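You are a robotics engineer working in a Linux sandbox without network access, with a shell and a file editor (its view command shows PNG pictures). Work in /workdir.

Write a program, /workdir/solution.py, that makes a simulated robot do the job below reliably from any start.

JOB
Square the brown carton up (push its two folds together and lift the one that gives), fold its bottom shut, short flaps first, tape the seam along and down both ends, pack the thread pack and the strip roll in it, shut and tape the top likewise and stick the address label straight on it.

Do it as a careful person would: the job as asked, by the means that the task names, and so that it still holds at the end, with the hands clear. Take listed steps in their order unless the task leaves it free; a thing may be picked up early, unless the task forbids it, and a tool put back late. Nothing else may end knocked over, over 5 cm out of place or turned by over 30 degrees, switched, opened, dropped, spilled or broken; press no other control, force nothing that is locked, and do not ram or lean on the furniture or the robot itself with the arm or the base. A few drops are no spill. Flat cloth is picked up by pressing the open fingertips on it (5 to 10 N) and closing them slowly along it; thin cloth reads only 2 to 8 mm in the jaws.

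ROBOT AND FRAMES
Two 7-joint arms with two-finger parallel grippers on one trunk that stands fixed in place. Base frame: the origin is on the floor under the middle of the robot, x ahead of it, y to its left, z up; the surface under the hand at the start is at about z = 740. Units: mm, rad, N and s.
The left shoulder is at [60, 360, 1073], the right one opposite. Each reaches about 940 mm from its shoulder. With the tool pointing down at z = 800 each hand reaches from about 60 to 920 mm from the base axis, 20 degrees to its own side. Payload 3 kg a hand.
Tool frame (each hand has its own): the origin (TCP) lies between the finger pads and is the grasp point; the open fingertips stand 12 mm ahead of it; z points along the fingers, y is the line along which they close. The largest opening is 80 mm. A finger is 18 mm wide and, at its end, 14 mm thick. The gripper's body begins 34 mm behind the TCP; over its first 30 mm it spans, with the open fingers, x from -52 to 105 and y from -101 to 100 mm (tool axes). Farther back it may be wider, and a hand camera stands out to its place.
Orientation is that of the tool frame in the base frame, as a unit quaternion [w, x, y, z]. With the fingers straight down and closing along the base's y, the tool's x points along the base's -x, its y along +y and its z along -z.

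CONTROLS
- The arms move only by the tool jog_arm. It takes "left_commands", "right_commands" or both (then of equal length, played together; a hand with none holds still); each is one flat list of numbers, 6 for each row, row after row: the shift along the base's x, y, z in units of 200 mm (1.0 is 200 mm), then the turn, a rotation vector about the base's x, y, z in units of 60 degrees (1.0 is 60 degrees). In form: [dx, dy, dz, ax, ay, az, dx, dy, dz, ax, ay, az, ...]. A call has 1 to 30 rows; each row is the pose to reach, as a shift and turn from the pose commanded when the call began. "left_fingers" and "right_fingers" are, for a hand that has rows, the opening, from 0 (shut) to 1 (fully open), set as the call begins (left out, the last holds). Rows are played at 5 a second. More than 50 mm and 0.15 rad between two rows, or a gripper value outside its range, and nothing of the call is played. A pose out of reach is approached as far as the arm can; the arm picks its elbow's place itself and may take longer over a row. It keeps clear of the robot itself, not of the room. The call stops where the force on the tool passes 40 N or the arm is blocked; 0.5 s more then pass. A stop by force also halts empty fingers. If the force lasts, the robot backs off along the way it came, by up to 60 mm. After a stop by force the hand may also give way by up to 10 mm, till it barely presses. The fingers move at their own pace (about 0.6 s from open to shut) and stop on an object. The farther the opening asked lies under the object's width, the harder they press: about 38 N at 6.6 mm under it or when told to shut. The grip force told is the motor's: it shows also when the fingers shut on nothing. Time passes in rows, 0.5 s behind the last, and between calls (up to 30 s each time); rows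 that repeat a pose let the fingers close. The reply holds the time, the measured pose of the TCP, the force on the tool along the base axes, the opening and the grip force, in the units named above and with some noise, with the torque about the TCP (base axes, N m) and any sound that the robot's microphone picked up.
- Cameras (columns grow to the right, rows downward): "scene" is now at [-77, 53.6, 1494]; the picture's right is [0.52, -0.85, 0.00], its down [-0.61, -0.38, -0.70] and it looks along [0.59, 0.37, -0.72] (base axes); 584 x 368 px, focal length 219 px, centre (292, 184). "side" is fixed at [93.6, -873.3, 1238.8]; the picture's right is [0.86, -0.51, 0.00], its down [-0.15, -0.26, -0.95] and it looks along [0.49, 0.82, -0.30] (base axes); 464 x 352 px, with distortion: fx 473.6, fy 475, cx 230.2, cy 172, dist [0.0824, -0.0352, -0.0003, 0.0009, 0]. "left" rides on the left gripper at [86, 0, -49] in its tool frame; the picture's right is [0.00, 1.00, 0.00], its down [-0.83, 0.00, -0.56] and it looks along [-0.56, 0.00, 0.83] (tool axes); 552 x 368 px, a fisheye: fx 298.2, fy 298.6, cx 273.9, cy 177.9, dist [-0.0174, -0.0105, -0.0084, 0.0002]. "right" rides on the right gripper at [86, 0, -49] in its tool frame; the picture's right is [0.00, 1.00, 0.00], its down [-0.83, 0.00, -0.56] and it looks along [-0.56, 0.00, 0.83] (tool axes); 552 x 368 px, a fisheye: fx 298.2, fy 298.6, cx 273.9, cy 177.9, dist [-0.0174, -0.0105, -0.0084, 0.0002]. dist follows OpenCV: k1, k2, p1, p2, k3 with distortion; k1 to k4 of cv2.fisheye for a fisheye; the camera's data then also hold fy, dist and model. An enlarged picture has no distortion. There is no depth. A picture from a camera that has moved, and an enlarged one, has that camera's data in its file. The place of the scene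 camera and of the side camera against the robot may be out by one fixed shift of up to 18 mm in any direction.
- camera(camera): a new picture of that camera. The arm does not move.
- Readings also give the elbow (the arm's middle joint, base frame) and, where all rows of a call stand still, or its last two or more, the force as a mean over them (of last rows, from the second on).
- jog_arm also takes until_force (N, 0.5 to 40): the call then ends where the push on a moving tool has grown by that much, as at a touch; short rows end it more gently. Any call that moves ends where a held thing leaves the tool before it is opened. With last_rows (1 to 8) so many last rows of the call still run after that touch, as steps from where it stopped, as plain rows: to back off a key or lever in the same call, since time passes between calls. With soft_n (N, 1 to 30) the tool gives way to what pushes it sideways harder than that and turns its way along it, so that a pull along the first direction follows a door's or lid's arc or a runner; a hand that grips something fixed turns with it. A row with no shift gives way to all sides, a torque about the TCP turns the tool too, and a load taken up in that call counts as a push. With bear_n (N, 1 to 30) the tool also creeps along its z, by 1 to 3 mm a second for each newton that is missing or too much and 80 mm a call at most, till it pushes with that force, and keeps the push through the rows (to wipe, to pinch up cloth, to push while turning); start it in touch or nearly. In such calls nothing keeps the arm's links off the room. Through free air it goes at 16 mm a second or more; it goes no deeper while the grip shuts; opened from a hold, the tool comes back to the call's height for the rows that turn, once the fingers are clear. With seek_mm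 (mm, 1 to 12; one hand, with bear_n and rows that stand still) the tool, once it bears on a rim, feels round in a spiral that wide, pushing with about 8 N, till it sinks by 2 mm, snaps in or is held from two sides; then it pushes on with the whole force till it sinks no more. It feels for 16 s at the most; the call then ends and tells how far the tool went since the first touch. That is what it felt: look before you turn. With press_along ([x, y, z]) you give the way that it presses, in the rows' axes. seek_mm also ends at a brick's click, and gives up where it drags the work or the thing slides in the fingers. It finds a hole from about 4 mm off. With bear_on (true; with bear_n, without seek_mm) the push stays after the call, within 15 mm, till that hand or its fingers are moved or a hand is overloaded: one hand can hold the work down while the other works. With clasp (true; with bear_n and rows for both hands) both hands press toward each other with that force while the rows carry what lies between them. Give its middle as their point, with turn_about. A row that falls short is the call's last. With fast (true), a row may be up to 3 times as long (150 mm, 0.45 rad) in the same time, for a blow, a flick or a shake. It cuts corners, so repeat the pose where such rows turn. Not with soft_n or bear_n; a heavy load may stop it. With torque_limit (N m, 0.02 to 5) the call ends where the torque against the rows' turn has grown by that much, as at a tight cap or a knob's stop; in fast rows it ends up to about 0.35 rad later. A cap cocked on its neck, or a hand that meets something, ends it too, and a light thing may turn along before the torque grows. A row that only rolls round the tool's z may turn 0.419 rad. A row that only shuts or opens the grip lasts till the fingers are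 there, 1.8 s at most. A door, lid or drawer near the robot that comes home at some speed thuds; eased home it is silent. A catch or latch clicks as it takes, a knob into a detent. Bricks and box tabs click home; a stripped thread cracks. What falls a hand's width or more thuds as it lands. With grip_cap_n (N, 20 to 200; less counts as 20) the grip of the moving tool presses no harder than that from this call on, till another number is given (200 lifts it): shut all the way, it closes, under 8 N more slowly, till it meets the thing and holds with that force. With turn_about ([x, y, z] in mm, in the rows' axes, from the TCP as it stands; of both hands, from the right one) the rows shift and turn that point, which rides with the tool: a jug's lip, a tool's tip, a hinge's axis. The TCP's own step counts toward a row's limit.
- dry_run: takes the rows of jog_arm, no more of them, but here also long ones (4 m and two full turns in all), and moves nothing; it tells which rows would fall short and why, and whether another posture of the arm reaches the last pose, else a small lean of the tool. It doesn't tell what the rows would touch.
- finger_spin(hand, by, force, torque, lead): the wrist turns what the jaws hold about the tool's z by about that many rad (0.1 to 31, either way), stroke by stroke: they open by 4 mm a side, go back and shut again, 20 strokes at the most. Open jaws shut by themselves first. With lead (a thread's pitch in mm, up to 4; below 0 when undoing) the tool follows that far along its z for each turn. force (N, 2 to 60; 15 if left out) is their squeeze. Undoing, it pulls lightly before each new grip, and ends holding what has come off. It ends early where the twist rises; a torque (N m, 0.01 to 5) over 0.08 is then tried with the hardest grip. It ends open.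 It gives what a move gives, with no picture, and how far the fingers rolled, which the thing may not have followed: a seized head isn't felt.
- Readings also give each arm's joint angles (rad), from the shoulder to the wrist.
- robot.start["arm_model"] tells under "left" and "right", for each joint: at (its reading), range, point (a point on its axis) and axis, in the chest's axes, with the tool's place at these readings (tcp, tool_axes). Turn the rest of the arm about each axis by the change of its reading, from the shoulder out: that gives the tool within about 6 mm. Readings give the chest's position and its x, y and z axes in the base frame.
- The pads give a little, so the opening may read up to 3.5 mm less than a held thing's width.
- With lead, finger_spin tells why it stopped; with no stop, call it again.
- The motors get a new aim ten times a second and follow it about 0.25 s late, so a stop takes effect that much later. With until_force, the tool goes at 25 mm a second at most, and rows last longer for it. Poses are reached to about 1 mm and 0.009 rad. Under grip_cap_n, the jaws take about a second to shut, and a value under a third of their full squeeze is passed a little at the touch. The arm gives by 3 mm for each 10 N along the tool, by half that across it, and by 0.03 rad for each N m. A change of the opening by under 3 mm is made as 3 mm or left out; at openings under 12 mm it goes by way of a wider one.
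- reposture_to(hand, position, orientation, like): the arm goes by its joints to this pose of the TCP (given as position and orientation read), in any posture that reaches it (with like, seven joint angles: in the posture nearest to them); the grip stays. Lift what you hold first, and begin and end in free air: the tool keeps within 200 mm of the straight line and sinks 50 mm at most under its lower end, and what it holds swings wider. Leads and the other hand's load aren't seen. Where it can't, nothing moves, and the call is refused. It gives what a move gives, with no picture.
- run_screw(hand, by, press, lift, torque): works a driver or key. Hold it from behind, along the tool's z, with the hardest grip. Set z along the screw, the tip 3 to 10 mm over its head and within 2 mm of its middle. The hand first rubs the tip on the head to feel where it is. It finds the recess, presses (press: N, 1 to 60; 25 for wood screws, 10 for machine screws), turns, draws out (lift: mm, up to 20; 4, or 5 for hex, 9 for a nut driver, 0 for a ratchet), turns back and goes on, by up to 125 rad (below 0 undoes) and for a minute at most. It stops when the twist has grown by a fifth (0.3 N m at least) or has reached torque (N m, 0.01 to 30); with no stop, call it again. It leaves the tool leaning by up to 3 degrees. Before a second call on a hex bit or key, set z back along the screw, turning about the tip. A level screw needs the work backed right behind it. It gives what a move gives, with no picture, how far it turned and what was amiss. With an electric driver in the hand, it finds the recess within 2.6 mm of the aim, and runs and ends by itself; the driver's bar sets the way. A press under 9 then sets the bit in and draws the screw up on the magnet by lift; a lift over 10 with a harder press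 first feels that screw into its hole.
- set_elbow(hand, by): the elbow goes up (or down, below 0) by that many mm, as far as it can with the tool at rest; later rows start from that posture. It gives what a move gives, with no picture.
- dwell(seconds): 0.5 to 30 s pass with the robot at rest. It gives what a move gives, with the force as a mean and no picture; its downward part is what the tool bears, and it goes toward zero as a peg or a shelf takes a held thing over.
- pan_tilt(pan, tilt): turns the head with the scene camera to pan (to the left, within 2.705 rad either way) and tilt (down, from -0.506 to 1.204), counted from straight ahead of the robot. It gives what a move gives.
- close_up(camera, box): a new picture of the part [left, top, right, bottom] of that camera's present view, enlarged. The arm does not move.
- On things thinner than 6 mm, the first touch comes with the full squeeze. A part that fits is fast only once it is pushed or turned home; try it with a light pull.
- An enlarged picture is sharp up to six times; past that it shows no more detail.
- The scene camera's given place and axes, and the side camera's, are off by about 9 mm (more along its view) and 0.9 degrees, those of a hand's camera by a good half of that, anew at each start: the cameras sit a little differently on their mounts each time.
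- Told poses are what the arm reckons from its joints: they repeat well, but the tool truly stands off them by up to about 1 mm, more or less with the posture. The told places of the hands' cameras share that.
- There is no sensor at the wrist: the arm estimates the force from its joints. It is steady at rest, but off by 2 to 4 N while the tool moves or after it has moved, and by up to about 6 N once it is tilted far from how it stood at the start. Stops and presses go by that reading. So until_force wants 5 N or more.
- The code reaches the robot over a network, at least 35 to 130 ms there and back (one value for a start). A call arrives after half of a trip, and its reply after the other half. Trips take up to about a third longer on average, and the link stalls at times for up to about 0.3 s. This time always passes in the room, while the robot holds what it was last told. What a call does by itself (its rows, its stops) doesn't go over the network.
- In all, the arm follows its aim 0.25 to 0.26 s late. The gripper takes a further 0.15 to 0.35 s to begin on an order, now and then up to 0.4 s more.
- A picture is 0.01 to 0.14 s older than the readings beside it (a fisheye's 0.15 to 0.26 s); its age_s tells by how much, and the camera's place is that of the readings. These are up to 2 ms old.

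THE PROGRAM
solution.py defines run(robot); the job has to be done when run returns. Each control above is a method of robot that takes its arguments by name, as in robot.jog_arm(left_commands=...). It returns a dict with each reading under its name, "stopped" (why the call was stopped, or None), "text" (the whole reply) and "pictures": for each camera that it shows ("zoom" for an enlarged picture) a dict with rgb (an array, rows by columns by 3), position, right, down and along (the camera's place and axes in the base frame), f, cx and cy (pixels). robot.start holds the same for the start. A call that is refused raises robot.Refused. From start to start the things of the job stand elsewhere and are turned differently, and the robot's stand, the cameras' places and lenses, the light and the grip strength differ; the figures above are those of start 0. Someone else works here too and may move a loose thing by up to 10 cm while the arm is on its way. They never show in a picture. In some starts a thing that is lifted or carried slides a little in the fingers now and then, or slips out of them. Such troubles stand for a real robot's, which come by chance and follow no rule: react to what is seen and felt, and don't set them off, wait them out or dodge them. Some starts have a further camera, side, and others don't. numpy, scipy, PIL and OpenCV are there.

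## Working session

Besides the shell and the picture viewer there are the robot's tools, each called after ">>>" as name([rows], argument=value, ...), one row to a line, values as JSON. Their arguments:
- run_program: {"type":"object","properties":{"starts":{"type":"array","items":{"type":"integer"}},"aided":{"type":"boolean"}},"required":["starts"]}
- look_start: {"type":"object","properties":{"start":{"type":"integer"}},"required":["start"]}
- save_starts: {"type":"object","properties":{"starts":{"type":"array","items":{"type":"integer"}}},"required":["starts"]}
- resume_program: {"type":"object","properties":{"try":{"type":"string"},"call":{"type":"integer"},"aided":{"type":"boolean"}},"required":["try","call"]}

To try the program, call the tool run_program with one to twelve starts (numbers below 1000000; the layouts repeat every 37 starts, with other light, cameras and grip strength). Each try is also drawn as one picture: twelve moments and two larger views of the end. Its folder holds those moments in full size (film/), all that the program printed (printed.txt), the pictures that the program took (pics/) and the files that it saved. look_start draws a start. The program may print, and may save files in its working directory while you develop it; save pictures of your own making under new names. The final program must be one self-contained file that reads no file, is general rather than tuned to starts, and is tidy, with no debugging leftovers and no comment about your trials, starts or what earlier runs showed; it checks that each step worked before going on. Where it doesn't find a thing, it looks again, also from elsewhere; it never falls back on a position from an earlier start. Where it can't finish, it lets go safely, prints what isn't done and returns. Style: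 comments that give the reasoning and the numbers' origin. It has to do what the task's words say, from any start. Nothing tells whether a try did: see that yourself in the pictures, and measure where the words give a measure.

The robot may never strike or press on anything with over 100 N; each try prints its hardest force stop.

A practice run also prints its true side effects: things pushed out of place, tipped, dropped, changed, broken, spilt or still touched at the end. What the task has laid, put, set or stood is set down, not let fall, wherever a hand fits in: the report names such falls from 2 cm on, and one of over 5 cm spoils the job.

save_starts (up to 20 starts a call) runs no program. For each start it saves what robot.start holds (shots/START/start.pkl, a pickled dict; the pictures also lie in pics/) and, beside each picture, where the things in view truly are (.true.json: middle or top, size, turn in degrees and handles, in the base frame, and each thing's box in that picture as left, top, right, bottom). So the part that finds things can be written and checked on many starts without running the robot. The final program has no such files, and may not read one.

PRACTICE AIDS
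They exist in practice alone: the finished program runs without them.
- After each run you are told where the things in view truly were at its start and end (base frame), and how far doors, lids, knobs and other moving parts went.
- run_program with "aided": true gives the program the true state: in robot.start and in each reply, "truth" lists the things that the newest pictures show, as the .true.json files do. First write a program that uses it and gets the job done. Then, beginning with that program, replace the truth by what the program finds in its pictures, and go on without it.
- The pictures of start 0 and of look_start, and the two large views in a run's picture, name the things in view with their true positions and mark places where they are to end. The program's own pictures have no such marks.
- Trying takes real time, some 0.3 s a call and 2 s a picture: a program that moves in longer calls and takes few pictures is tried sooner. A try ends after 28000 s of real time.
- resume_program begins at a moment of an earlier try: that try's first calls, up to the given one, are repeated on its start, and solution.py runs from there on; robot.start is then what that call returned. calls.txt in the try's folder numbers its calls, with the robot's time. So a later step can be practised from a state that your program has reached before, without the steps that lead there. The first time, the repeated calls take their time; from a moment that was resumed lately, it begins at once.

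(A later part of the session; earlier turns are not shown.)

```bash
cd /workdir; sed -n 1,430p src/f_job.py
```

```text
# ---------------------------------------------------------------- the job

BOTH = (LEFT, RIGHT)
GOODS = (PACK, ROLL)
PLAY = 18       # the jaws open this much wider than the thing
GUN_VIA, GUN_READY = (vec(560, -300, 1050), 0), (vec(100, -250, 980), -25)      # level, and upright beside the bench
FINGER_ROOM = block((-24, 24), (-55, 55), (0,))


class Job:
    def __init__(self, robot):
        self.arms = Arms(robot)
        self.cameras = {name: Camera() for name in ("scene", *BOTH)}
        self.where = {}         # thing: where it was last seen
        self.lie = {thing: thing.lies[0] for thing in THINGS}
        self.fallen = set()     # things that have slipped out, and so may lie otherwise
        self.held = {}          # hand: thing
        self.bench = None       # the work place
        self.carton = None      # the opened carton's place
        self.wall = None        # y of the wall on the left
        self.packed = None      # where in the carton the last packed thing lies
        self.home = {}          # thing: its place, and the hand's position and yaw, to put it back

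    def steps(self):
        return [("draw the flat carton to the work place", self.lay_out),
                ("square the carton up", self.square_up),
                ("stand it bottom up", self.stand_up),
                ("fold the bottom's short flaps", self.fold_bottom_ends),
                ("fold the bottom's long flaps", self.fold_bottom_sides),
                ("tape the bottom", lambda: self.seal(ON_FLAPS)),
                ("turn the carton upright", self.turn_over),
                ("spread the top's long flaps", self.spread),
                ("pack the thread pack", lambda: self.pack(PACK)),
                ("pack the strip roll", lambda: self.pack(ROLL)),
                ("fold the top shut", self.fold_top),
                ("tape the top", lambda: self.seal(ON_BOTTOM)),
                ("stick the label on", self.label)]

    # ------------------------------------------------------------ finding things

    def view(self, name):
        self.arms.call("dwell", seconds=0.5)        # a picture may be 0.26 s old
        picture = self.arms.call("camera", camera=name)["pictures"][name]
        return View(picture, self.cameras[name], self.arms.opening(name) if name in BOTH else None)

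    def lift_clear(self, hands):
        """Up to where a swing passes over all that is on the table."""
        self.arms.rise(hands, 860 if self.carton is None else 975)

    def rest(self, hands=BOTH):
        """Out of the other hand's way, and of the head's view of the table."""
        self.lift_clear(hands)
        for hand in hands:
            self.arms.hover(hand, vec(400, 360 * dict(SIDES)[hand], 1080))

    def lies(self, thing):
        return thing.lies if thing in self.fallen else thing.lies[:1]

    def outline_of(self, thing):
        return footprint(self.lie[thing].solids, [self.where[thing]])

    def survey(self, things, again=False):
        """Rough places from the head, whose mount may put them 60 mm out; asked again, from the hands too."""
        self.arms.call("pan_tilt", pan=0.1 * again, tilt=0.85)
        self.rest()
        views = [self.view("scene")]
        if again:
            self.arms.move(pair((vec(560, 280, 1180), down())))
            views += [self.view(hand) for hand in BOTH]
        for thing in things:
            middle, reach = ((660, 190), (340, 340)) if thing.hand == LEFT else ((660, -280), (340, 230))
            place, mark = max((search(v, thing.colour, lie.solids, vec(*middle), vec(*reach), lie.yaws)
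                               for v in views for lie in self.lies(thing)), key=lambda found: found[1])
            if mark > 0.3:
                self.where[thing] = place
            dbg(self, "survey", thing.name, place, mark)

    def spot(self, thing, reach=130):
        """The thing's place in a new picture of its hand, near where it was last seen, or None."""
        view = self.view(thing.hand)

        def match(lie):
            place = self.where[thing]
            for span in (reach, 20) if reach else ():
                place, mark = search(view, thing.colour, lie.solids, place, span, lie.yaws)
                if mark < 0.25:
                    return -1, None, lie
            place, share = fit([view], thing.colour, rigid(lie.solids), place, (20, 20, 10), (10, 6, 4, 4))
            return share, place, lie

        share, place, lie = max(map(match, self.lies(thing) if reach else [self.lie[thing]]), key=lambda found: found[0])
        if share < (0.45 if view.camera.mount.any() else 0):        # till the mount is known, no outline fits well
            return None
        self.lie[thing] = lie
        if thing is FLAT:
            # The slots between the upper layer's flaps, 30 left of the middle, tell which way round it lies.
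            slots = [block(np.r_[-105:-55:5, 60:110:5], (y - 6, y - 3, y, y + 3, y + 6), (750,)) for y in (30, -30)]
            light = [sample(view.light, view.pixels(placed(s, place))[None]).reshape(-1, 5) for s in slots]
            depth = [np.mean(rows.max(1) - rows.min(1)) for rows in light]
            place[2] = wrap(place[2] + 180 * (depth[1] > depth[0]) + 45) - 45
        self.where[thing] = place
        return place

    def find(self, thing):
        """Looks at the thing from above till it is seen in the middle of the hand's picture."""
        for attempt in range(6):
            if thing not in self.where:
                self.survey([thing], again=attempt > 1)
                continue
            guess = self.where[thing]
            self.lift_clear([thing.hand])
            self.arms.hover(thing.hand, vec(min(guess[0] - thing.back, 780), guess[1], thing.look_height))
            self.arms.grip(thing.hand, 80)
            place = self.spot(thing)
            if place is None:
                del self.where[thing]
            elif np.linalg.norm((place - guess)[:2]) < 35:
                return place
        raise Trouble(f"the {thing.name} isn't to be seen")

    def still_at(self, thing, place, tolerance):
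        seen = self.spot(thing, reach=0)
        return seen is not None and np.linalg.norm((seen - place)[:2]) < tolerance

    def overview(self):
        """Looks over the table from high up. Gives its bare cells, and where its front edge and the wall are."""
        self.lift_clear([LEFT])
        self.arms.hover(LEFT, vec(380, 250, 1230))
        view = self.view(LEFT)
        red, blue, light, seen = view.from_above(
            np.dstack([view.red, view.blue, view.light, view.usable]), CELLS, TABLE).transpose(2, 0, 1)
        xs, ys, seen = CELLS[:, 0, 0], CELLS[0, :, 1], seen > 0.99
        # Shadows on the table are down to -0.45 in light and -0.12 in blue; the floor is darker still.
        bare = seen & (np.abs(red) < 0.12) & (np.abs(blue) < 0.19) & (light > -0.65) & (light < 0.33)
        floor = (seen & (light < -0.7))[:, np.abs(ys - 100) < 150].mean(1) > 0.6
        # The wall is less blue than the table, and dark at its foot.
        across = np.median((blue + 0.3 * light)[np.abs(xs - 600) < 200], axis=0)
        fall = (across[:-3] - across[3:]) * (ys[:-3] > 480)
        return cv2.medianBlur(np.uint8(bare), 3) > 0, xs[floor & (xs < 400)].max(initial=0), ys[fall.argmax() + 1]

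    def calibrate(self, flat):
        """Each hand sees the flat carton from three sides; only the true mounts make all six views agree."""
        views = []
        for hand, side in SIDES:
            self.arms.grip(hand, 80)
            for yaw in (0, -50 * side, -100 * side):
                self.arms.hover(hand, placed(vec(-FLAT.back, 0, FLAT.look_height), (*flat[:2], yaw)), yaw)
                views.append(self.view(hand))
            self.rest([hand])

        def shape(numbers):
            self.cameras[LEFT].mount, self.cameras[RIGHT].mount = numbers[3:9], numbers[9:]
            return rigid(FLAT.solids)(numbers[:3])

        before = np.r_[flat, self.cameras[LEFT].mount, self.cameras[RIGHT].mount]
        numbers, share = fit(views, brown, shape, before, (15, 15, 4, *(5, 5, 10, 0.6, 0.6, 0.6) * 2))
        shape(numbers if share > 0.6 else before)
        if share > 0.6:
            self.where[FLAT] = numbers[:3]
        return share > 0.6

    def measure(self, top, shape, guess, doubt):
        """Both hands look at the carton from either side, and its place is fitted along with the further
        numbers of shape(place, numbers), which are returned."""
        poses = pair((vec(0, 114, top + 230), down(-90)))
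        self.arms.rise(BOTH, top + 130)
        for hand, side in SIDES:
            self.arms.hover(hand, placed(poses[hand][0] + 40 * side * Y, (*self.carton[:2], 0)), -90 * side)
        for attempt in range(2):
            self.arms.move(poses, at=(*self.carton[:2], 25 * attempt), fingers=80)
            views, place = [self.view(hand) for hand in BOTH], self.carton
            if attempt:     # it isn't where it was left
                place, _ = search(views[0], brown, shape((0, 0, 0), guess), place, 120, place[2] + np.arange(-30, 31, 5))
            numbers, share = fit(views, card, lambda n: shape(n[:3], n[3:]), (*place, *guess), (15, 15, 8, *doubt))
            if share > 0.6:
                self.carton = numbers[:3]
                return numbers[3:]
        raise Trouble("the carton doesn't look as it should")

    def measure_flaps(self, middle, short, long, hidden=False):
        """The angles of the two short and the two long flaps on top, which should be about as given."""
        return self.measure(middle + LONG_HINGE + FLAP, lambda place, flaps: standing(middle, place, flaps),
                            (short, short, long, long), (1, 1, 15, 15) if hidden else (15,) * 4)

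    def measure_shut(self, middle):
        self.measure(middle + LONG_HINGE + FLAP, lambda place, _: standing(middle, place, [90] * 4), (), ())

    # ------------------------------------------------------------ picking and placing

    def grip_on(self, thing, place):
        """Where and at which yaw to grip it: of the possible turns, one with room for fingers and hand."""
        lie = self.lie[thing]
        if thing is GUN:
            return vec(*place[:2], lie.grip), place[2]
        low = footprint(FEEDER, [self.where[LABEL]]) if LABEL in self.where else footprint([], [])
        for other in GOODS:
            if other is not thing and other in self.where:
                low |= self.outline_of(other)
        high = CELLS[..., 1] > self.wall
        if self.carton is not None:
            high |= footprint([block((-108, 108), (-135, 135), (0,))], [self.carton])
        fingers, body = hand_solids(lie.width + PLAY)
        low, high = distance(low), distance(high)
        # The pack is gripped 15 off its middle, so that it reaches under the far short flap.
        spots = [placed(vec(-15 * (thing is PACK), 0, lie.grip), (*place[:2], yaw)).tolist() + [yaw]
                 for yaw in (place[2] + np.arange(-360, 361, 180) if len(lie.yaws) > 1 else range(-180, 91, 15))
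                 if -185 < yaw < 95]
        x, y, z, yaw = max(spots, key=lambda s: min(low[footprint(fingers, [(*s[:2], s[3])])].min(), 12)
                           + min(high[footprint(body, [(*s[:2], s[3])])].min(), 20) - abs(s[3] + 15) / 40)
        return vec(x, y, z), yaw

    def take(self, thing):
        """Picks it up and holds it 25 over the table. It may be moved while the hand is on its way, so
        the hand looks again just over it, and the jaws must read the right width."""
        arms, hand = self.arms, thing.hand
        for attempt in range(6):
            place = self.find(thing)
            (position, yaw), width = self.grip_on(thing, place), self.lie[thing].width
            arms.hover(hand, position + 190 * Z, yaw)
            arms.go(hand, (position + 55 * Z, None), fingers=width + PLAY)
            if not self.still_at(thing, place, 4 + attempt):
                continue
            if arms.go(hand, (position, None), step=8, until_force=10):
                continue
            # The goods are light and soft; the gun needs all the grip there is.
            if abs(arms.grip(hand, 0, grip_cap_n=200 if thing is GUN else 20) - width) < 3:
                self.held[hand] = thing
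                if thing is not GUN or GUN not in self.home:
                    self.home[thing] = place, position, yaw
                if self.carry(hand, (position + 25 * Z, None), step=8):
                    return place, position, yaw
            arms.grip(hand, 80)
        raise Trouble(f"the {thing.name} can't be picked up")

    def keeps(self, hand, motion):
        """Moves with the held thing. False if it has slipped out."""
        thing = self.held[hand]
        least = self.lie[thing].width - 6
        try:
            motion()
        except Trouble:
            if self.arms.grip(hand, 0) > least:
                raise
        if self.arms.opening(hand) > least:
            return True
        del self.held[hand]
        self.fallen.add(thing)
        self.where[thing] = vec(*self.arms.pose(hand)[0][:2], 0)
        return False

    def carry(self, hand, *poses, **options):
        return self.keeps(hand, lambda: self.arms.go(hand, *poses, **options))

    def carry_over(self, hand, position, yaw):
        return self.keeps(hand, lambda: self.arms.hover(hand, position, yaw))

    def set_down(self, hand):
        """Lowers the held thing onto the table and lets go. False if it slipped out before."""
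        arms, lie = self.arms, self.lie[self.held[hand]]
        below = vec(*arms.aim[hand][0][:2], lie.grip)
        done = (self.carry(hand, (below + 20 * Z, None), step=25)
                and self.carry(hand, (below - 2 * Z, None), step=4, until_force=6))
        if done:
            del self.held[hand]
            arms.grip(hand, lie.width + PLAY)
        arms.rise([hand], lie.grip + 60)
        return done

    def put_back(self, hand):
        """Brings the held thing to where it came from, picking it up again if it slips out on the way."""
        thing = self.held[hand]
        for _ in range(4):
            place, position, yaw = self.home[thing]
            if self.carry_over(hand, position + 220 * Z, yaw) and self.set_down(hand):
                self.where[thing] = place
                return
            self.take(thing)
            self.carry(hand, (vec(*self.arms.aim[hand][0][:2], 990), None), step=25)
        raise Trouble(f"the {thing.name} keeps slipping out")

    def clear(self, zones):
        """Sets goods that lie in the first of the zones aside, out of all the zones if there is room."""
        moved = False
        for thing in GOODS:
            for _ in range(3):
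                if not (self.outline_of(thing) & zones[0]).any():
                    break
                target = self.free_place(thing, self.overview()[0], zones)
                if target is None:
                    break
                place, position, yaw = self.take(thing)
                spin = wrap(target[2] + 45, 180) - 45 - yaw
                end = placed(position - vec(*place[:2], 0), (*target[:2], spin))
                if self.carry(LEFT, (position + 190 * Z, None), step=25) and self.carry_over(LEFT, end + 190 * Z, yaw + spin):
                    self.set_down(LEFT)
                    self.where[thing] = vec(*target[:2], wrap(place[2] + spin, 180))
                self.find(thing)
                moved = True
        return moved

    def free_place(self, thing, bare, zones):
        """The nearest bare place out of the zones, with room for the fingers around it."""
        here = self.where[thing]
        taken = ~(bare | (distance(self.outline_of(thing)) < 30)) | footprint(FEEDER, [self.where[LABEL]])
        for other in GOODS:
            if other is not thing:
                taken |= self.outline_of(other) | footprint([FINGER_ROOM], [self.where[other]])
        for count in range(len(zones), 0, -1):
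            options = []
            for yaw in (0, -45, 45, -90):
                own = footprint(self.lie[thing].solids, [(*CELLS[20, 20], yaw)])[:41, :41]
                gripped = own | footprint([FINGER_ROOM], [(*CELLS[20, 20], yaw)])[:41, :41]
                blocked = (cv2.dilate(np.uint8(distance(taken) < 12), np.uint8(gripped))
                           | cv2.dilate(np.uint8(distance(np.any(zones[:count], axis=0)) < 8), np.uint8(own))) > 0
                blocked |= (CELLS[..., 1] > self.wall - 125) | (CELLS[..., 1] < self.bench[1]) | (CELLS[..., 0] > 820)
                cost = np.linalg.norm(CELLS - here[:2], axis=2) + abs(yaw) / 3 + 1e6 * blocked
                if not blocked.all():
                    options.append((cost.min(), (*CELLS[np.unravel_index(cost.argmin(), cost.shape)], yaw)))
            if options:
                return vec(*min(options)[1])
        return None

    # ------------------------------------------------------------ the flat carton

    def lay_out(self):
        """Draws the flat carton to where both hands get all round it, moving goods that are in the way."""
        arms = self.arms
        self.survey(THINGS)
        for hand in BOTH:
            self.view(hand)     # from rest a hand sees mostly table, which gives its camera's tint
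        if not any(self.calibrate(self.find(FLAT)) for _ in range(3)):
            raise Trouble("the hands' pictures of the flat carton don't agree")
        _, edge, self.wall = self.overview()
        dbg(self, "edge", edge, "wall", self.wall)
        # Near enough for both hands to get behind it, and all on the table; squaring leaves it 70 to the right.
        self.bench = vec(max(450, edge + 125), 60, 0)
        goal = self.bench + (0, 45, 0)
        # Where the left hand works low down, and where the carton's flaps would be in the way of picking.
        work = footprint([block((-300, 125), (-300, 310), (0,)), block((-300, 45), (0, 400), (0,)),
                          block((-300, 175), (-300, 180), (0,))], [self.bench])
        gun = self.find(GUN)
        self.rest([RIGHT])
        obstacles = footprint(GUN_BODY, [gun]) | footprint(FEEDER, [self.find(LABEL)])
        for thing in GOODS:
            self.find(thing)
        for _ in range(14):
            flat = self.find(FLAT)
            if np.linalg.norm((flat - goal)[:2]) < 10 and abs(flat[2]) < 3:
                self.clear([work])
                if self.calibrate(flat):
                    return
                continue
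            route = drag_route(flat, goal, obstacles)
            if self.clear([distance(footprint(FLAT.solids, along(route))) < 12, work]):
                flat = route[0] = self.find(FLAT)
            # The wrists turn along with it, so at most by 40 degrees a stroke.
            self.drag(route[:3] + [vec(*goal[:2], flat[2] - np.clip(flat[2], -40, 40))])
        raise Trouble("the flat carton doesn't follow the fingers")

    def drag(self, route):
        """Both hands aim 5 into the flat carton, which is some 12 N each, and draw it along the route."""
        arms, twist = self.arms, route[0][2] + (route[-1][2] - route[0][2]) / 2

        def pressing(place, height):
            poses = pair((vec(0, 70, height), down(-90)))
            return {hand: arms.absolute(pose, (*place[:2], place[2] - twist), None) for hand, pose in poses.items()}

        for hand, side in SIDES:
            arms.hover(hand, pressing(route[0], 1000)[hand][0] + 80 * side * Y, route[0][2] - twist - 90 * side)
        arms.move(pressing(route[0], 900), pressing(route[0], 780), fingers=50)
        arms.move(pressing(route[0], 769), step=6)
        arms.move(pressing(route[0], 759), step=2)      # slowly: the table under it doesn't give
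        turning = [route[-2] + (route[-1] - route[-2]) * k for k in (0.25, 0.5, 0.75, 1)]
        arms.move(*(pressing(place, 759) for place in route[1:-1] + turning), step=20, turn=4)
        arms.shift(BOTH, 30 * Z, step=15)
        arms.move({hand: (arms.aim[hand][0] + vec(0, 60 * side, 70), None) for hand, side in SIDES})
        self.rest()
        self.where[FLAT] = route[-1]

    def measure_walls(self, angle):
        return self.measure(887, lambda place, n: tube(place, n[0]), [angle], [15])[0]

    def push_open(self):
        """Pushes the folds together and lifts the right one till the walls stand upright. Let go, they sink
        back more than half way."""
        arms, flat = self.arms, self.where[FLAT]
        self.carton = vec(*placed(70 * Y, flat)[:2], flat[2])

        def between(angle, press, lift=0, lean=None):
            lean = np.interp(angle, (15, 45), (10, 25)) if lean is None else lean
            return {LEFT: pusher(angle, press, lift + np.interp(angle, (8, 16), (0, 3)), lean), RIGHT: lifter(angle, press, lift)}

        arms.swing(LEFT, between(2, -20, 150)[LEFT], PUSHING, at=self.carton)
        arms.hover(RIGHT, placed(vec(0, -200, 1000), flat), 90)
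        arms.move(between(2, -20, 50), at=self.carton, fingers=50)
        arms.move(between(2, -20, 8), at=self.carton, step=15)
        # The arms give by 10.5 each at the 25 N that it takes; the higher the fold, the less is needed.
        arms.move(between(2, -20), between(2, 10.5), at=self.carton, step=4, hold=2)
        dbg(self, "squeeze", arms.force(LEFT), arms.force(RIGHT))
        arms.move(*(between(a, np.interp(a, (8, 14, 22, 45, 90), (10.5, 7, 4, 3, 2)))
                    for a in (3.5, 5, 6.5, 8, 10, 12, 14, 16, 19, *range(22, 91, 4))), at=self.carton, hold=1)
        dbg(self, "up", arms.force(LEFT), arms.force(RIGHT))
        arms.move(*(between(a, np.interp(a, (30, 50), (-4, 0)), lean=25) for a in range(85, 29, -5)), at=self.carton)
        arms.move({hand: (arms.aim[hand][0] + vec(0, 25 * side, 5), None) for hand, side in SIDES}, step=8)

    def square_up(self):
        """Opens the carton, then bends it past square so that it stays."""
        arms = self.arms
        self.push_open()
        angle = self.measure_walls(35)
        start = self.carton

        def slid(poses, a):
            """The carton slides over to the work place before the right hand begins to bear on it."""
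            by = np.interp(a, (angle, 72), (0, self.bench[1] - start[1])) * Y
            return {hand: (position + by, turn) for hand, (position, turn) in poses.items()}

        def press(a):
            return np.interp(a, (22, 45, 90, 100), (3, 2, 1.5, 0))

        def astride(a):
            return bender(a, press(a), np.interp(a, (angle, angle + 7, 75, 90, 105, 125), (0, 2, 1, -6, -5, -1)))

        arms.swing(LEFT, pusher(angle, -25, 150, 25), PUSHING, at=start)
        arms.hover(RIGHT, placed(bender(angle, -32, 160)[0], start), start[2])
        arms.move({LEFT: pusher(angle, -25, 40, 25), RIGHT: bender(angle, -32, 55)}, at=start, fingers=50)
        arms.move({LEFT: pusher(angle, -10, 1.5, 25), RIGHT: bender(angle, -32, 0)}, at=start, step=10)
        arms.move({LEFT: pusher(angle, 2.5, 1.5, 25), RIGHT: bender(angle, 2.5, 0)}, at=start, step=6)
        dbg(self, "astride", arms.force(LEFT), arms.force(RIGHT))
```

```bash
cd /workdir; sed -n 431,870p src/f_job.py
```

```text
        arms.move(*(slid({LEFT: pusher(a, press(a), 1.5, 25), RIGHT: astride(a)}, a) for a in (*np.arange(angle + 5, 87, 5), 89, 93)),
                  at=start, step=14, hold=1)
        dbg(self, "square", arms.force(LEFT), arms.force(RIGHT))
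        arms.shift([LEFT], 12 * Y, step=3)
        arms.shift([LEFT], vec(0, 18, 5))
        arms.shift([LEFT], vec(0, 30, 200))
        self.carton = vec(*placed((self.bench[1] - start[1]) * Y, start)[:2], start[2])
        furthest = 130      # held there for 30 s, the creases come back to square
        for _ in range(3):
            arms.go(RIGHT, *(astride(a) for a in np.linspace(95, furthest, 9)), at=self.carton, step=13, hold=1)
            arms.call("dwell", seconds=30)
            dbg(self, "bent", arms.force(RIGHT))
            arms.go(RIGHT, *(bender(a, press(a), np.interp(a, (95, 125), (2, -1))) for a in np.linspace(furthest - 4, 95, 8)),
                    at=self.carton, step=13, hold=1)
            arms.shift([RIGHT], vec(0, -30, 50), step=15)
            left = self.measure_walls(90)
            if left > 87.5:
                return
            # Not yet square: the right hand alone presses on the top wall and draws it over again.
            furthest = min(furthest + 90 - left, 138)
            self.rest([LEFT])
            position, turn = bender(90, -5, 0)
            position = position + vec(0, 140 * -cos(left), 140 * (sin(left) - 1))
            arms.go(RIGHT, (position + 100 * Z, turn), (position + 20 * Z, turn), at=self.carton, fingers=50)
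            arms.go(RIGHT, (position - 5 * Z, turn), at=self.carton, step=4, hold=1)
        raise Trouble("the carton doesn't stay square")

    # ------------------------------------------------------------ turning the carton

    def tip(self, half, heights, contact, pitch, opening, like=None):
        """Clasps the carton between the fingertips of both hands, lifts it, tips it away by 90 degrees
        and sets it down at the work place. `heights` are its middle's before, on the way and after;
        `contact` is the fingers' place (x, z) from that middle, and `pitch` their turn at the start."""
        arms, start, end = self.arms, self.carton, self.bench

        def clasp(share, height, squeeze):
            place = start + (end - start) * share
            tipped = rot(Z, place[2]) @ rot(Y, 90 * share)
            turn = rot(Y, pitch) @ rot(X, -80) @ down(90)
            poses = pair((vec(contact[0], half - squeeze, contact[1]) - turn @ vec(9, 0, 12), turn))
            return {hand: (vec(*place[:2], height) + tipped @ p, tipped @ r) for hand, (p, r) in poses.items()}

        before, lifted, after = heights
        if like:
            for hand, pose in clasp(0, before + 200, -60).items():
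                arms.swing(hand, pose, like)
        arms.move(clasp(0, before + 110, -35), fingers=opening)
        arms.move(clasp(0, before, -20), step=25)
        arms.move(clasp(0, before, 8), step=4, hold=2)
        dbg(self, "clasp", arms.force(LEFT), arms.force(RIGHT))
        if arms.force(LEFT)[1] - arms.force(RIGHT)[1] < 12:
            raise Trouble("the carton isn't between the hands")
        arms.move(clasp(0, before + 10, 8), *(clasp(k, lifted, 8) for k in np.linspace(0, 1, 7)), clasp(1, after + 10, 8),
                  step=12, turn=5)
        arms.move(clasp(1, after, 8), step=4, hold=1)
        arms.move(clasp(1, after, -8), step=4)
        arms.move(clasp(1, after, -35), clasp(1, after + 110, -45), step=30)
        self.carton = end.copy()

    def stand_up(self):
        self.tip(HALF_LONG, (TABLE + HALF_WIDE, 893, ON_FLAPS + 2), (0, 25), -45, 70, CLASPING)
        self.carton[2] = 90     # the seam now runs across
        if np.abs(self.measure_flaps(ON_FLAPS, 0, 0)).max() > 20:
            raise Trouble("the carton doesn't stand on its flaps")

    def turn_over(self):
        self.tip(HALF_WIDE, (ON_FLAPS, 905, TABLE + HALF_LONG), (0, 0), -90, 50, TIPPING)
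        self.tip(HALF_WIDE, (TABLE + HALF_LONG, 905, ON_BOTTOM), (-26, 15), -90, 50)
        if np.abs(self.measure_flaps(ON_BOTTOM, 0, 0)).max() > 25:
            raise Trouble("the carton doesn't stand upright")

    # ------------------------------------------------------------ folding

    def fold_bottom_ends(self):
        """The inner finger of each open hand pushes a short flap in and down past shut, so that it stays."""
        arms = self.arms

        def astride(out, up):
            return pair((vec(0, out + 40, ON_FLAPS + 60.5 + up), down()))

        for _ in range(2):
            across = self.carton - (0, 0, 90)
            arms.move(astride(140, 200), astride(130, 40), at=across, fingers=80, step=30)
            arms.move(*(astride(*p) for p in ((95, 38), (82, 33), (82, -26))), at=across, step=5)
            arms.move(*(astride(*p) for p in ((84, -30), (86, -33), (89, -35), (92, -36), (95, -36))), at=across, step=2, hold=10)
            arms.move(astride(82, -15), astride(82, 30), at=across, step=10)
            arms.move(astride(82, 100), at=across)
            if self.measure_flaps(ON_FLAPS, 90, 0)[:2].min() > 65:
                return
        raise Trouble("the short flaps spring back")

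    def fold_bottom_sides(self):
        """Turns the carton by one long flap till the seam points ahead, then folds both long flaps."""
        arms, start = self.arms, self.carton - (0, 0, 90)
        self.rest([LEFT])
        pinch = (vec(71.75, 0, ON_FLAPS + 99.5), down(90))
        arms.go(RIGHT, (pinch[0] + 75 * Z, pinch[1]), at=start, fingers=30)
        arms.go(RIGHT, pinch, at=start, step=15)
        if not 1.5 < arms.grip(RIGHT, 0) < 6:
            raise Trouble("the long flap isn't between the fingers")
        end = self.bench - (0, 0, 90)
        arms.go(RIGHT, *(arms.absolute(pinch, start + (end - start) * k, None) for k in np.arange(1, 10) / 9), hold=1)
        arms.grip(RIGHT, 30)
        arms.shift([RIGHT], 60 * Z, step=20)
        self.carton = self.bench.copy()
        self.measure_flaps(ON_FLAPS, 90, 0, hidden=True)
        for hand, pose in at_long_flaps(ON_FLAPS, 128, 160, 70).items():
            arms.swing(hand, pose, FOLDING, at=self.carton)
        arms.move(at_long_flaps(ON_FLAPS, 38, 60, 70), at=self.carton, fingers=40)
        arms.move(*(at_long_flaps(ON_FLAPS, *folding(a, np.interp(a, (30, 80), (58, 42))), 70)
                    for a in (0, 20, 40, 55, 70, 80, 88)),
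                  at_long_flaps(ON_FLAPS, -42, 8, 70), at=self.carton, step=4, hold=15)
        self.leave_flaps(ON_FLAPS)

    def leave_flaps(self, middle):
        """The long flaps spring back about half way; from there one hand can shut both."""
        self.arms.move(*(at_long_flaps(middle, *p, 70) for p in ((-27, 45), (28, 70), (110, 130))), at=self.carton, step=15)
        if self.measure_flaps(middle, 90, 45, hidden=True)[2:].min() < 28:
            raise Trouble("the long flaps spring back")

    def spread(self):
        """Bends the top's long flaps outward, to make room for the body of the hand that packs."""
        arms = self.arms
        over = spreading(0) + (-4, 0)
        for hand, pose in at_long_flaps(ON_BOTTOM, 100, 200, 45).items():
            arms.swing(hand, pose, FOLDING, at=self.carton)
        arms.move(at_long_flaps(ON_BOTTOM, *(over + (0, 60)), 45), at_long_flaps(ON_BOTTOM, *(over + (0, 25)), 45),
                  at=self.carton, fingers=40)
        arms.move(*(at_long_flaps(ON_BOTTOM, *p, 45) for p in (over, *map(spreading, (0, 10, 20, 30, 45, 60, 75, 90, 100)))),
                  at=self.carton, step=5, hold=10)
        arms.move(*(at_long_flaps(ON_BOTTOM, *p, 45) for p in (*map(spreading, (90, 75, 60, 45)), (120, 120))),
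                  at=self.carton, step=12)
        if self.measure_flaps(ON_BOTTOM, 0, -50)[2:].max() > -35:
            raise Trouble("the long flaps don't stay spread")

    def pack(self, thing):
        """The pack goes in at the far end and the roll at the other, each with the hand's camera towards
        the middle, where there is room for it. The hand's body stops at the rim, the goods 10 over the floor."""
        arms, low = self.arms, 805
        if thing is PACK:
            (x, y), yaw, inward = (25, 10), 0, 0
        else:
            x, y, _ = max(block((-44, 44), (-10, 10), (797,)), key=lambda p: np.linalg.norm(self.packed - p, axis=1).min())
            yaw, inward = -180 * (x < 0), -12 * np.sign(x)
        self.rest()
        for _ in range(4):
            _, position, _ = self.take(thing)
            over = placed(vec(x + inward, y, low + 190), self.carton)
            if (self.carry(LEFT, (vec(*position[:2], over[2]), None), step=25)
                    and self.carry_over(LEFT, over, yaw + self.carton[2])
                    and self.carry(LEFT, (vec(x + inward, y, low + 48), None), at=self.carton, step=15)
                    and self.carry(LEFT, (vec(x, y, low + 44), None), (vec(x, y, low), None), at=self.carton, step=4, hold=1)):
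                dbg(self, "in", arms.force(LEFT))
                del self.held[LEFT]
                arms.grip(LEFT, self.lie[thing].width + 10)
                arms.go(LEFT, (vec(x, y, low + 44), None), (vec(x + inward, y, low + 50), None), at=self.carton, step=15)
            self.packed = self.look_inside(thing)
            if self.packed is not None:
                del self.where[thing]
                self.measure_flaps(ON_BOTTOM, 0, -55)
                return
            self.measure_flaps(ON_BOTTOM, 0, -55)
            self.rest()
        raise Trouble(f"the {thing.name} keeps slipping out")

    def look_inside(self, thing):
        """The places, in the carton's axes, that show the thing's colour in there; None if it isn't in."""
        self.arms.rise([LEFT], 995)
        self.arms.hover(LEFT, placed(vec(86, 0, 1020), self.carton), self.carton[2])    # the camera over the middle
        view, cells = self.view(LEFT), block(range(-96, 97, 4), range(-68, 69, 4), (797,))
        seen = cells[sample(view.likeness(thing.colour), view.pixels(placed(cells, self.carton))[None])[0] > 0]
        dbg(self, "inside", 16 * len(seen), seen.sum(0) / max(len(seen), 1))
        return seen if len(seen) > 60 else None     # 1000 mm2, less than half the roll's end

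    def fold_top(self):
        """The goods keep the short flaps from being bent past shut, so one hand holds them down while the
        other brings the first long flap over them."""
        arms, rim = self.arms, ON_BOTTOM + LONG_HINGE

        def astride(out, up):
            return {LEFT: (vec(out + 40, 0, rim + 10.5 + up), down(-90)), RIGHT: (vec(-out - 40, 0, rim + 10.5 + up), down(90))}

        def fold(hand):
            arms.swing(hand, at_long_flaps(ON_BOTTOM, 130, 150, 70)[hand], FOLDING, at=self.carton)
            arms.go(hand, *(at_long_flaps(ON_BOTTOM, *p, 70)[hand] for p in ((110, 60), (100, -8), folding(-80) - (0, 8))),
                    at=self.carton, fingers=50, step=15)
            arms.go(hand, *(at_long_flaps(ON_BOTTOM, *folding(a), 70)[hand]
                            for a in (-80, -70, -55, -40, -20, 0, 20, 40, 55, 70, 80)), at=self.carton, step=6, hold=1)

        shut = at_long_flaps(ON_BOTTOM, *(folding(90, 42) - (0, 6)), 70)
        arms.move({LEFT: (vec(170, 114, rim + 200), None), RIGHT: (vec(-170, -114, rim + 200), None)},
                  astride(130, 130), astride(130, 40), at=self.carton, fingers=80)
        arms.move(*(astride(*p) for p in ((95, 38), (82, 33), (82, -13))), at=self.carton, step=5, hold=10)
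        arms.move(astride(82, 30), astride(100, 90), at=self.carton, step=12)
        arms.go(RIGHT, (vec(-100, -250, rim + 190), None), at=self.carton)
        arms.go(LEFT, (vec(0, 40, rim + 110), None), (vec(0, 40, rim + 50), None), at=self.carton)
        arms.go(LEFT, (vec(0, 40, rim + 8), None), at=self.carton, step=5, hold=1)
        fold(RIGHT)
        arms.go(LEFT, (vec(0, 40, rim + 60), None), (vec(0, 220, rim + 200), None), at=self.carton, step=20)
        arms.go(RIGHT, shut[RIGHT], at=self.carton, step=3, hold=1)
        fold(LEFT)
        arms.move(shut, at=self.carton, step=3, hold=25)
        self.leave_flaps(ON_BOTTOM)

    # ------------------------------------------------------------ taping

    def hold_shut(self, top, x):
        """The left hand, open across the seam, presses both long flaps down with about 15 N."""
        self.arms.hover(LEFT, placed(vec(x, 0, top + 120), self.carton), self.carton[2])
        self.arms.go(LEFT, (vec(x, 0, top + 65), None), at=self.carton, fingers=70)
        self.arms.go(LEFT, (vec(x, 0, top + 5), None), at=self.carton, step=5, hold=1)
        dbg(self, "hold", self.arms.force(LEFT))

    def stand_off(self, top):
        self.arms.shift([LEFT], 27 * Z, step=6)
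        self.arms.rise([LEFT], top + 100)
        self.arms.hover(LEFT, placed(vec(40, 230, top + 130), self.carton))

    def fetch_gun(self):
        """Takes the gun and turns it upright beside the carton. If it slides in the fingers, its roller is
        no longer where it should be, so it is put down and taken anew."""
        arms = self.arms
        for _ in range(5):
            _, position, _ = self.take(GUN)
            seat = self.seat()
            if not (self.carry(RIGHT, (position + 220 * Z, None), step=25) and self.carry_over(RIGHT, *GUN_VIA)
                    and self.keeps(RIGHT, lambda: arms.swing(RIGHT, gun_pose(*GUN_READY), TAPING, at=self.bench))):
                continue
            if np.abs(self.seat() / seat - 1).max() < 0.1:
                return
            self.return_gun()
        raise Trouble("the tape gun keeps slipping")

    def seat(self):
        """The handle's widths at two places in the picture of the hand that holds it. It is 40 from the camera,
        so they change by a tenth when the roller moves by 4 to 10."""
        handle = self.view(RIGHT).likeness(red)[:, 130:420] > 0
        dbg(self, "seat", handle[20:60].sum() / 40, handle[180:220].sum() / 40)
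        return vec(handle[20:60].sum(), handle[180:220].sum()) + 1

    def return_gun(self):
        arms = self.arms
        if not (self.carry(RIGHT, gun_pose(*GUN_READY), at=self.bench) and self.carry_over(RIGHT, *GUN_VIA)):
            self.take(GUN)
        self.put_back(RIGHT)
        self.rest([RIGHT])

    def seal(self, middle):
        top = middle + LONG_HINGE + 1.75
        self.rest()
        self.fetch_gun()
        self.hold_shut(top, -67)
        self.tape(top)
        self.stand_off(top)
        self.rest([LEFT])
        self.arms.rise([RIGHT], 1100)
        self.arms.go(RIGHT, gun_pose(vec(0, -60, 990), 12), at=self.bench)
        self.return_gun()
        self.measure_shut(middle)
        if not self.taped(top):
            raise Trouble("the tape doesn't hold the flaps")

    def taped(self, top):
        """Looks from two opposite corners: the seam and both ends must be redder than the card beside them."""
        self.arms.move(pair((vec(0, 150, top + 140), down(-90))), at=self.carton - (0, 0, 58))
        shares = []
        for hand, side in SIDES:
            view = self.view(hand)
            for line in (block(side * np.arange(0, 96, 5), (0,), (top,)),
                         block((side * HALF_LONG,), (0,), top - np.arange(8, 41, 3))):
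                middle, *beside = (sample(view.red, view.pixels(placed(line + y * Y, self.carton))[None]) for y in (0, -45, 45))
                shares.append(np.mean(middle - np.mean(beside, axis=0) > 0.05))     # tape adds 0.18, or 0.1 seen aslant
                dbg(self, "tape", (100 * (middle - np.mean(beside, axis=0))).astype(int))
        self.arms.move(pair((vec(0, 150, top + 200), down(-90))), at=(*self.carton[:2], 0))
        return min(shares) > 0.7

    def tape(self, top):
        """Runs the gun's roller up the far end, along the seam towards the robot and down the near end.
        Each point is (x, height over the top, lean of the gun[, side that is pressed, force])."""
        arms = self.arms
        shift, length = 4.0, ROLLER[0]       # learnt by touch: the ends' offset along x, the roller's reach
        far, on_top, near, end = X, Z, -X, HALF_LONG + 8.5      # the roller is soft: 8.5 from the wall
        deep = 42       # with the tape's loose end, a good half of the wall, as on the leaflet

        def roll(*points, step=5):
            """Gives how far (x, z) the roller stays from the last point: 0 if it presses as asked."""
            arms.go(RIGHT, *(gun_pose(vec(x + shift, 0, top + up), lean, length, *push) for x, up, lean, *push in points),
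                    at=self.carton, step=step, turn=3, hold=1)
            position, turn = arms.pose(RIGHT)
            roller = position - turn @ vec(length, ROLLER[1], 0) - placed(vec(points[-1][0] + shift, 0, top + points[-1][1]), self.carton)
            dbg(self, "roll", points[-1][:3], roller, "shift %.1f L %.1f" % (shift, length), arms.force(RIGHT), arms.now["right_torque"][1], arms.opening(RIGHT), arms.heard.count("rip"))
            if np.linalg.norm(arms.force(RIGHT)) > 18:
                raise Trouble("the tape gun is caught on the carton")
            return (rot(Z, -self.carton[2]) @ roller)[[0, 2]]

        def lean_on(point):
            nonlocal shift
            for _ in range(7):
                miss = roll(point, step=3)[0]
                shift += miss
                if abs(miss) < 1:
                    return
            raise Trouble("the roller doesn't find the carton's end")

        arms.go(RIGHT, gun_pose(vec(end + 25, 0, top + 60), -15), at=self.carton)
        arms.go(RIGHT, gun_pose(vec(end + 19, 0, top - deep), -15), gun_pose(vec(end + 11, 0, top - deep), -20),
                at=self.carton, step=10, turn=4)
        lean_on((end, -deep, -22, 6 * far))
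        shift += 0.5 * roll((end, -22, -22, 6 * far))[0]
        roll((end, -3, -22, 6 * far))
        # Round the edge without a push, and down well past the flaps' ends, which would catch the roller.
        roll((end + 2, 10, -22), (end - 2, 19, -20), (92, 18, -15), step=3)
        if abs(roll((89, 12, -15, 7 * on_top), (75, 12, -15, 7 * on_top), step=3)[0]) > 6:
            raise Trouble("the roller is caught at the carton's edge")
        arms.heard = ""
        self.stand_off(top)
        for x, lean, force in ((55, 5, 10), (10, 12, 10), (-40, 12, 10), (-70, 25, 9), (-90, 42, 6)):
            miss = roll((x, 12, lean, force * on_top), step=6)[1]
            if lean < 20:
                length += 0.6 * miss
                shift -= 0.6 * miss * sin(22)
        if "rip" not in arms.heard:
            raise Trouble("no tape comes off the roll")
        # Pressing on the near end would slide the carton away, so the left hand holds it again.
        self.hold_shut(top, 78)
        roll((-101, 12, 45, 6 * on_top), step=3)
        # Till it bears on the wall, the roller is up to 8 higher than asked, and it mustn't land on the edge.
        roll((-116, 12, 52), (-124, 4, 60), (-122, -13, 62), step=3)
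        shift -= 2
        lean_on((-end, -13, 62, 6 * near))
        shift += 0.5 * roll((-end, -28, 56, 6 * near))[0]
        shift += 0.5 * roll((-end, -deep, 50, 5.5 * near))[0]
        arms.heard = ""
        for lean in (46, 42, 38, 34, 30):       # tilting brings the blade onto the tape
            roll((-end, -deep, lean, 3 * near))
            if "snap" in arms.heard:
                break
        else:
            raise Trouble("the tape doesn't tear off")
        roll((-end - 25, -deep, lean))

    # ------------------------------------------------------------ the label

    def peel(self):
        """The left hand takes the label by its free end and draws it up off the feeder. Gives the hand's
        turn in the label's axes."""
        arms, end = self.arms, vec(-48, 0, 815)     # 9 in from that end
        for attempt in range(4):
            place = self.find(LABEL)
            turn = peeling(np.clip(22 - place[2], 20, 45))      # keeps the arm's posture, and its elbow off the wall
            arms.swing(LEFT, (end + (-70, 0, 170), turn), PEELING, at=place)
            arms.go(LEFT, (end + (-70, 0, 110), turn), at=place, fingers=36, step=20)
            if not self.still_at(LABEL, place, 5 + attempt):
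                continue
            arms.go(LEFT, (end + (-50, 0, 3), turn), at=place, step=20)
            arms.go(LEFT, (end + 3 * Z, turn), (end + 22 * Z, turn), at=place, step=6, hold=1)
            arms.grip(LEFT, 0, grip_cap_n=200)
            arms.go(LEFT, *((end + (-back, 0, up), turn) for back, up in ((10, 40), (25, 70), (40, 110), (60, 200))),
                    at=place, step=10)
            if self.paper_share(placed(block(range(-20, 51, 10), range(-30, 31, 10), (815,)), place)) < 0.6:
                return turn
        raise Trouble("the label doesn't come off its feeder")

    def paper_share(self, points):
        view = self.view(LEFT)
        likeness = sample(view.likeness(paper), view.pixels(points)[None])
        share = np.sum(likeness > 0) / max(np.count_nonzero(likeness), 1)
        dbg(self, "paper", share)
        return share

    def label(self):
        """The left hand lays the label down, far end first; the right hand presses that end on and then
        dabs all over it. It goes lengthwise beside the seam, as on the leaflet."""
        arms, middle = self.arms, vec(-18, 30, ON_BOTTOM + LONG_HINGE + 1.75)    # leaves the hand's body off the carton
        self.rest()
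        turn = self.peel()

        def over(x, y, z, turn=None):
            return middle + (x, y, z), turn

        arms.go(LEFT, over(-18, 100, 150, turn), over(-18, 0, 110), at=self.carton, hold=2)
        # The label hangs from the fingers; they go back as they sink, so that it lies down flat.
        arms.go(LEFT, over(-19, 0, 85), over(-30, 0, 68), over(-39, 0, 48), over(-46, 0, 27), at=self.carton, step=5, hold=1)
        if self.paper_share(placed(middle + block(range(20, 51, 10), range(-30, 31, 10), (0,)), self.carton)) < 0.5:
            raise Trouble("the label didn't come along")
        arms.go(RIGHT, over(97, -180, 130, down(90)), over(42, 0, 60, down(180)), over(42, 0, 25), at=self.carton, fingers=0)
        arms.go(RIGHT, over(42, 0, 8), at=self.carton, step=3, hold=2)      # 4 into the top, about 12 N
        arms.go(LEFT, over(-45, 0, 29), at=self.carton, fingers=14, hold=3)
        arms.go(LEFT, over(-58, 0, 32), over(-83, 0, 40), at=self.carton, step=3)
        arms.go(RIGHT, over(42, 0, 28), over(110, -110, 60), at=self.carton, step=20)        # lets the left hand rise
        arms.go(LEFT, over(-65, 0, 90), at=self.carton)
        arms.hover(LEFT, vec(400, 360, 1080))
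        for x, y in ((17, 0), (-13, 0), (-43, 0), (-43, 22), (0, 22), (43, 22), (43, -22), (0, -22), (-43, -22)):
            arms.go(RIGHT, over(x, y, 28), over(x, y, 17), at=self.carton, step=15)
            arms.go(RIGHT, over(x, y, 8), at=self.carton, step=3, hold=2)
            arms.shift([RIGHT], 20 * Z, step=10)
        arms.go(RIGHT, over(57, -140, 150, down(90)), at=self.carton)
        self.rest([RIGHT])
        if not self.labelled(middle):
            raise Trouble("the label isn't straight on the carton")
        self.rest()

    def labelled(self, middle):
        self.arms.hover(LEFT, placed(middle + (-50, 0, 170), self.carton))
        self.arms.grip(LEFT, 80)
        aim = vec(*placed(middle, self.carton)[:2], self.carton[2])
        place, share = fit([self.view(LEFT)], paper, rigid([LABEL.solids[0] + (middle[2] - LABEL.top) * Z]), aim, (10, 10, 5))
        dbg(self, "label", place - aim, share)
        return share > 0.5 and abs(place[2] - aim[2]) < 5

    # ------------------------------------------------------------ giving up

    def let_go(self):
        """Puts back what the hands hold and takes them clear, each as far as it can be done."""
        for hand, side in SIDES:
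            try:
                if hand not in self.held:
                    self.arms.grip(hand, max(self.arms.opening(hand), 30))
                    self.arms.shift([hand], vec(0, 15 * side, 30), step=5)
                elif hand == RIGHT:
                    self.return_gun()
                else:
                    self.put_back(hand)
                self.rest([hand])
            except (Trouble, self.arms.robot.Refused) as trouble:
                print(f"The {hand} hand can't get clear: {trouble}")


def run(robot):
    job = Job(robot)
    steps = job.steps()
    for number, (_, step) in enumerate(steps):
        try:
            step()
        except (Trouble, robot.Refused) as trouble:
            print(f"Stopped: {trouble}. Not done: {'; '.join(what for what, _ in steps[number:])}.")
            job.let_go()
            return
    print("The carton is packed, taped and labelled.")
```

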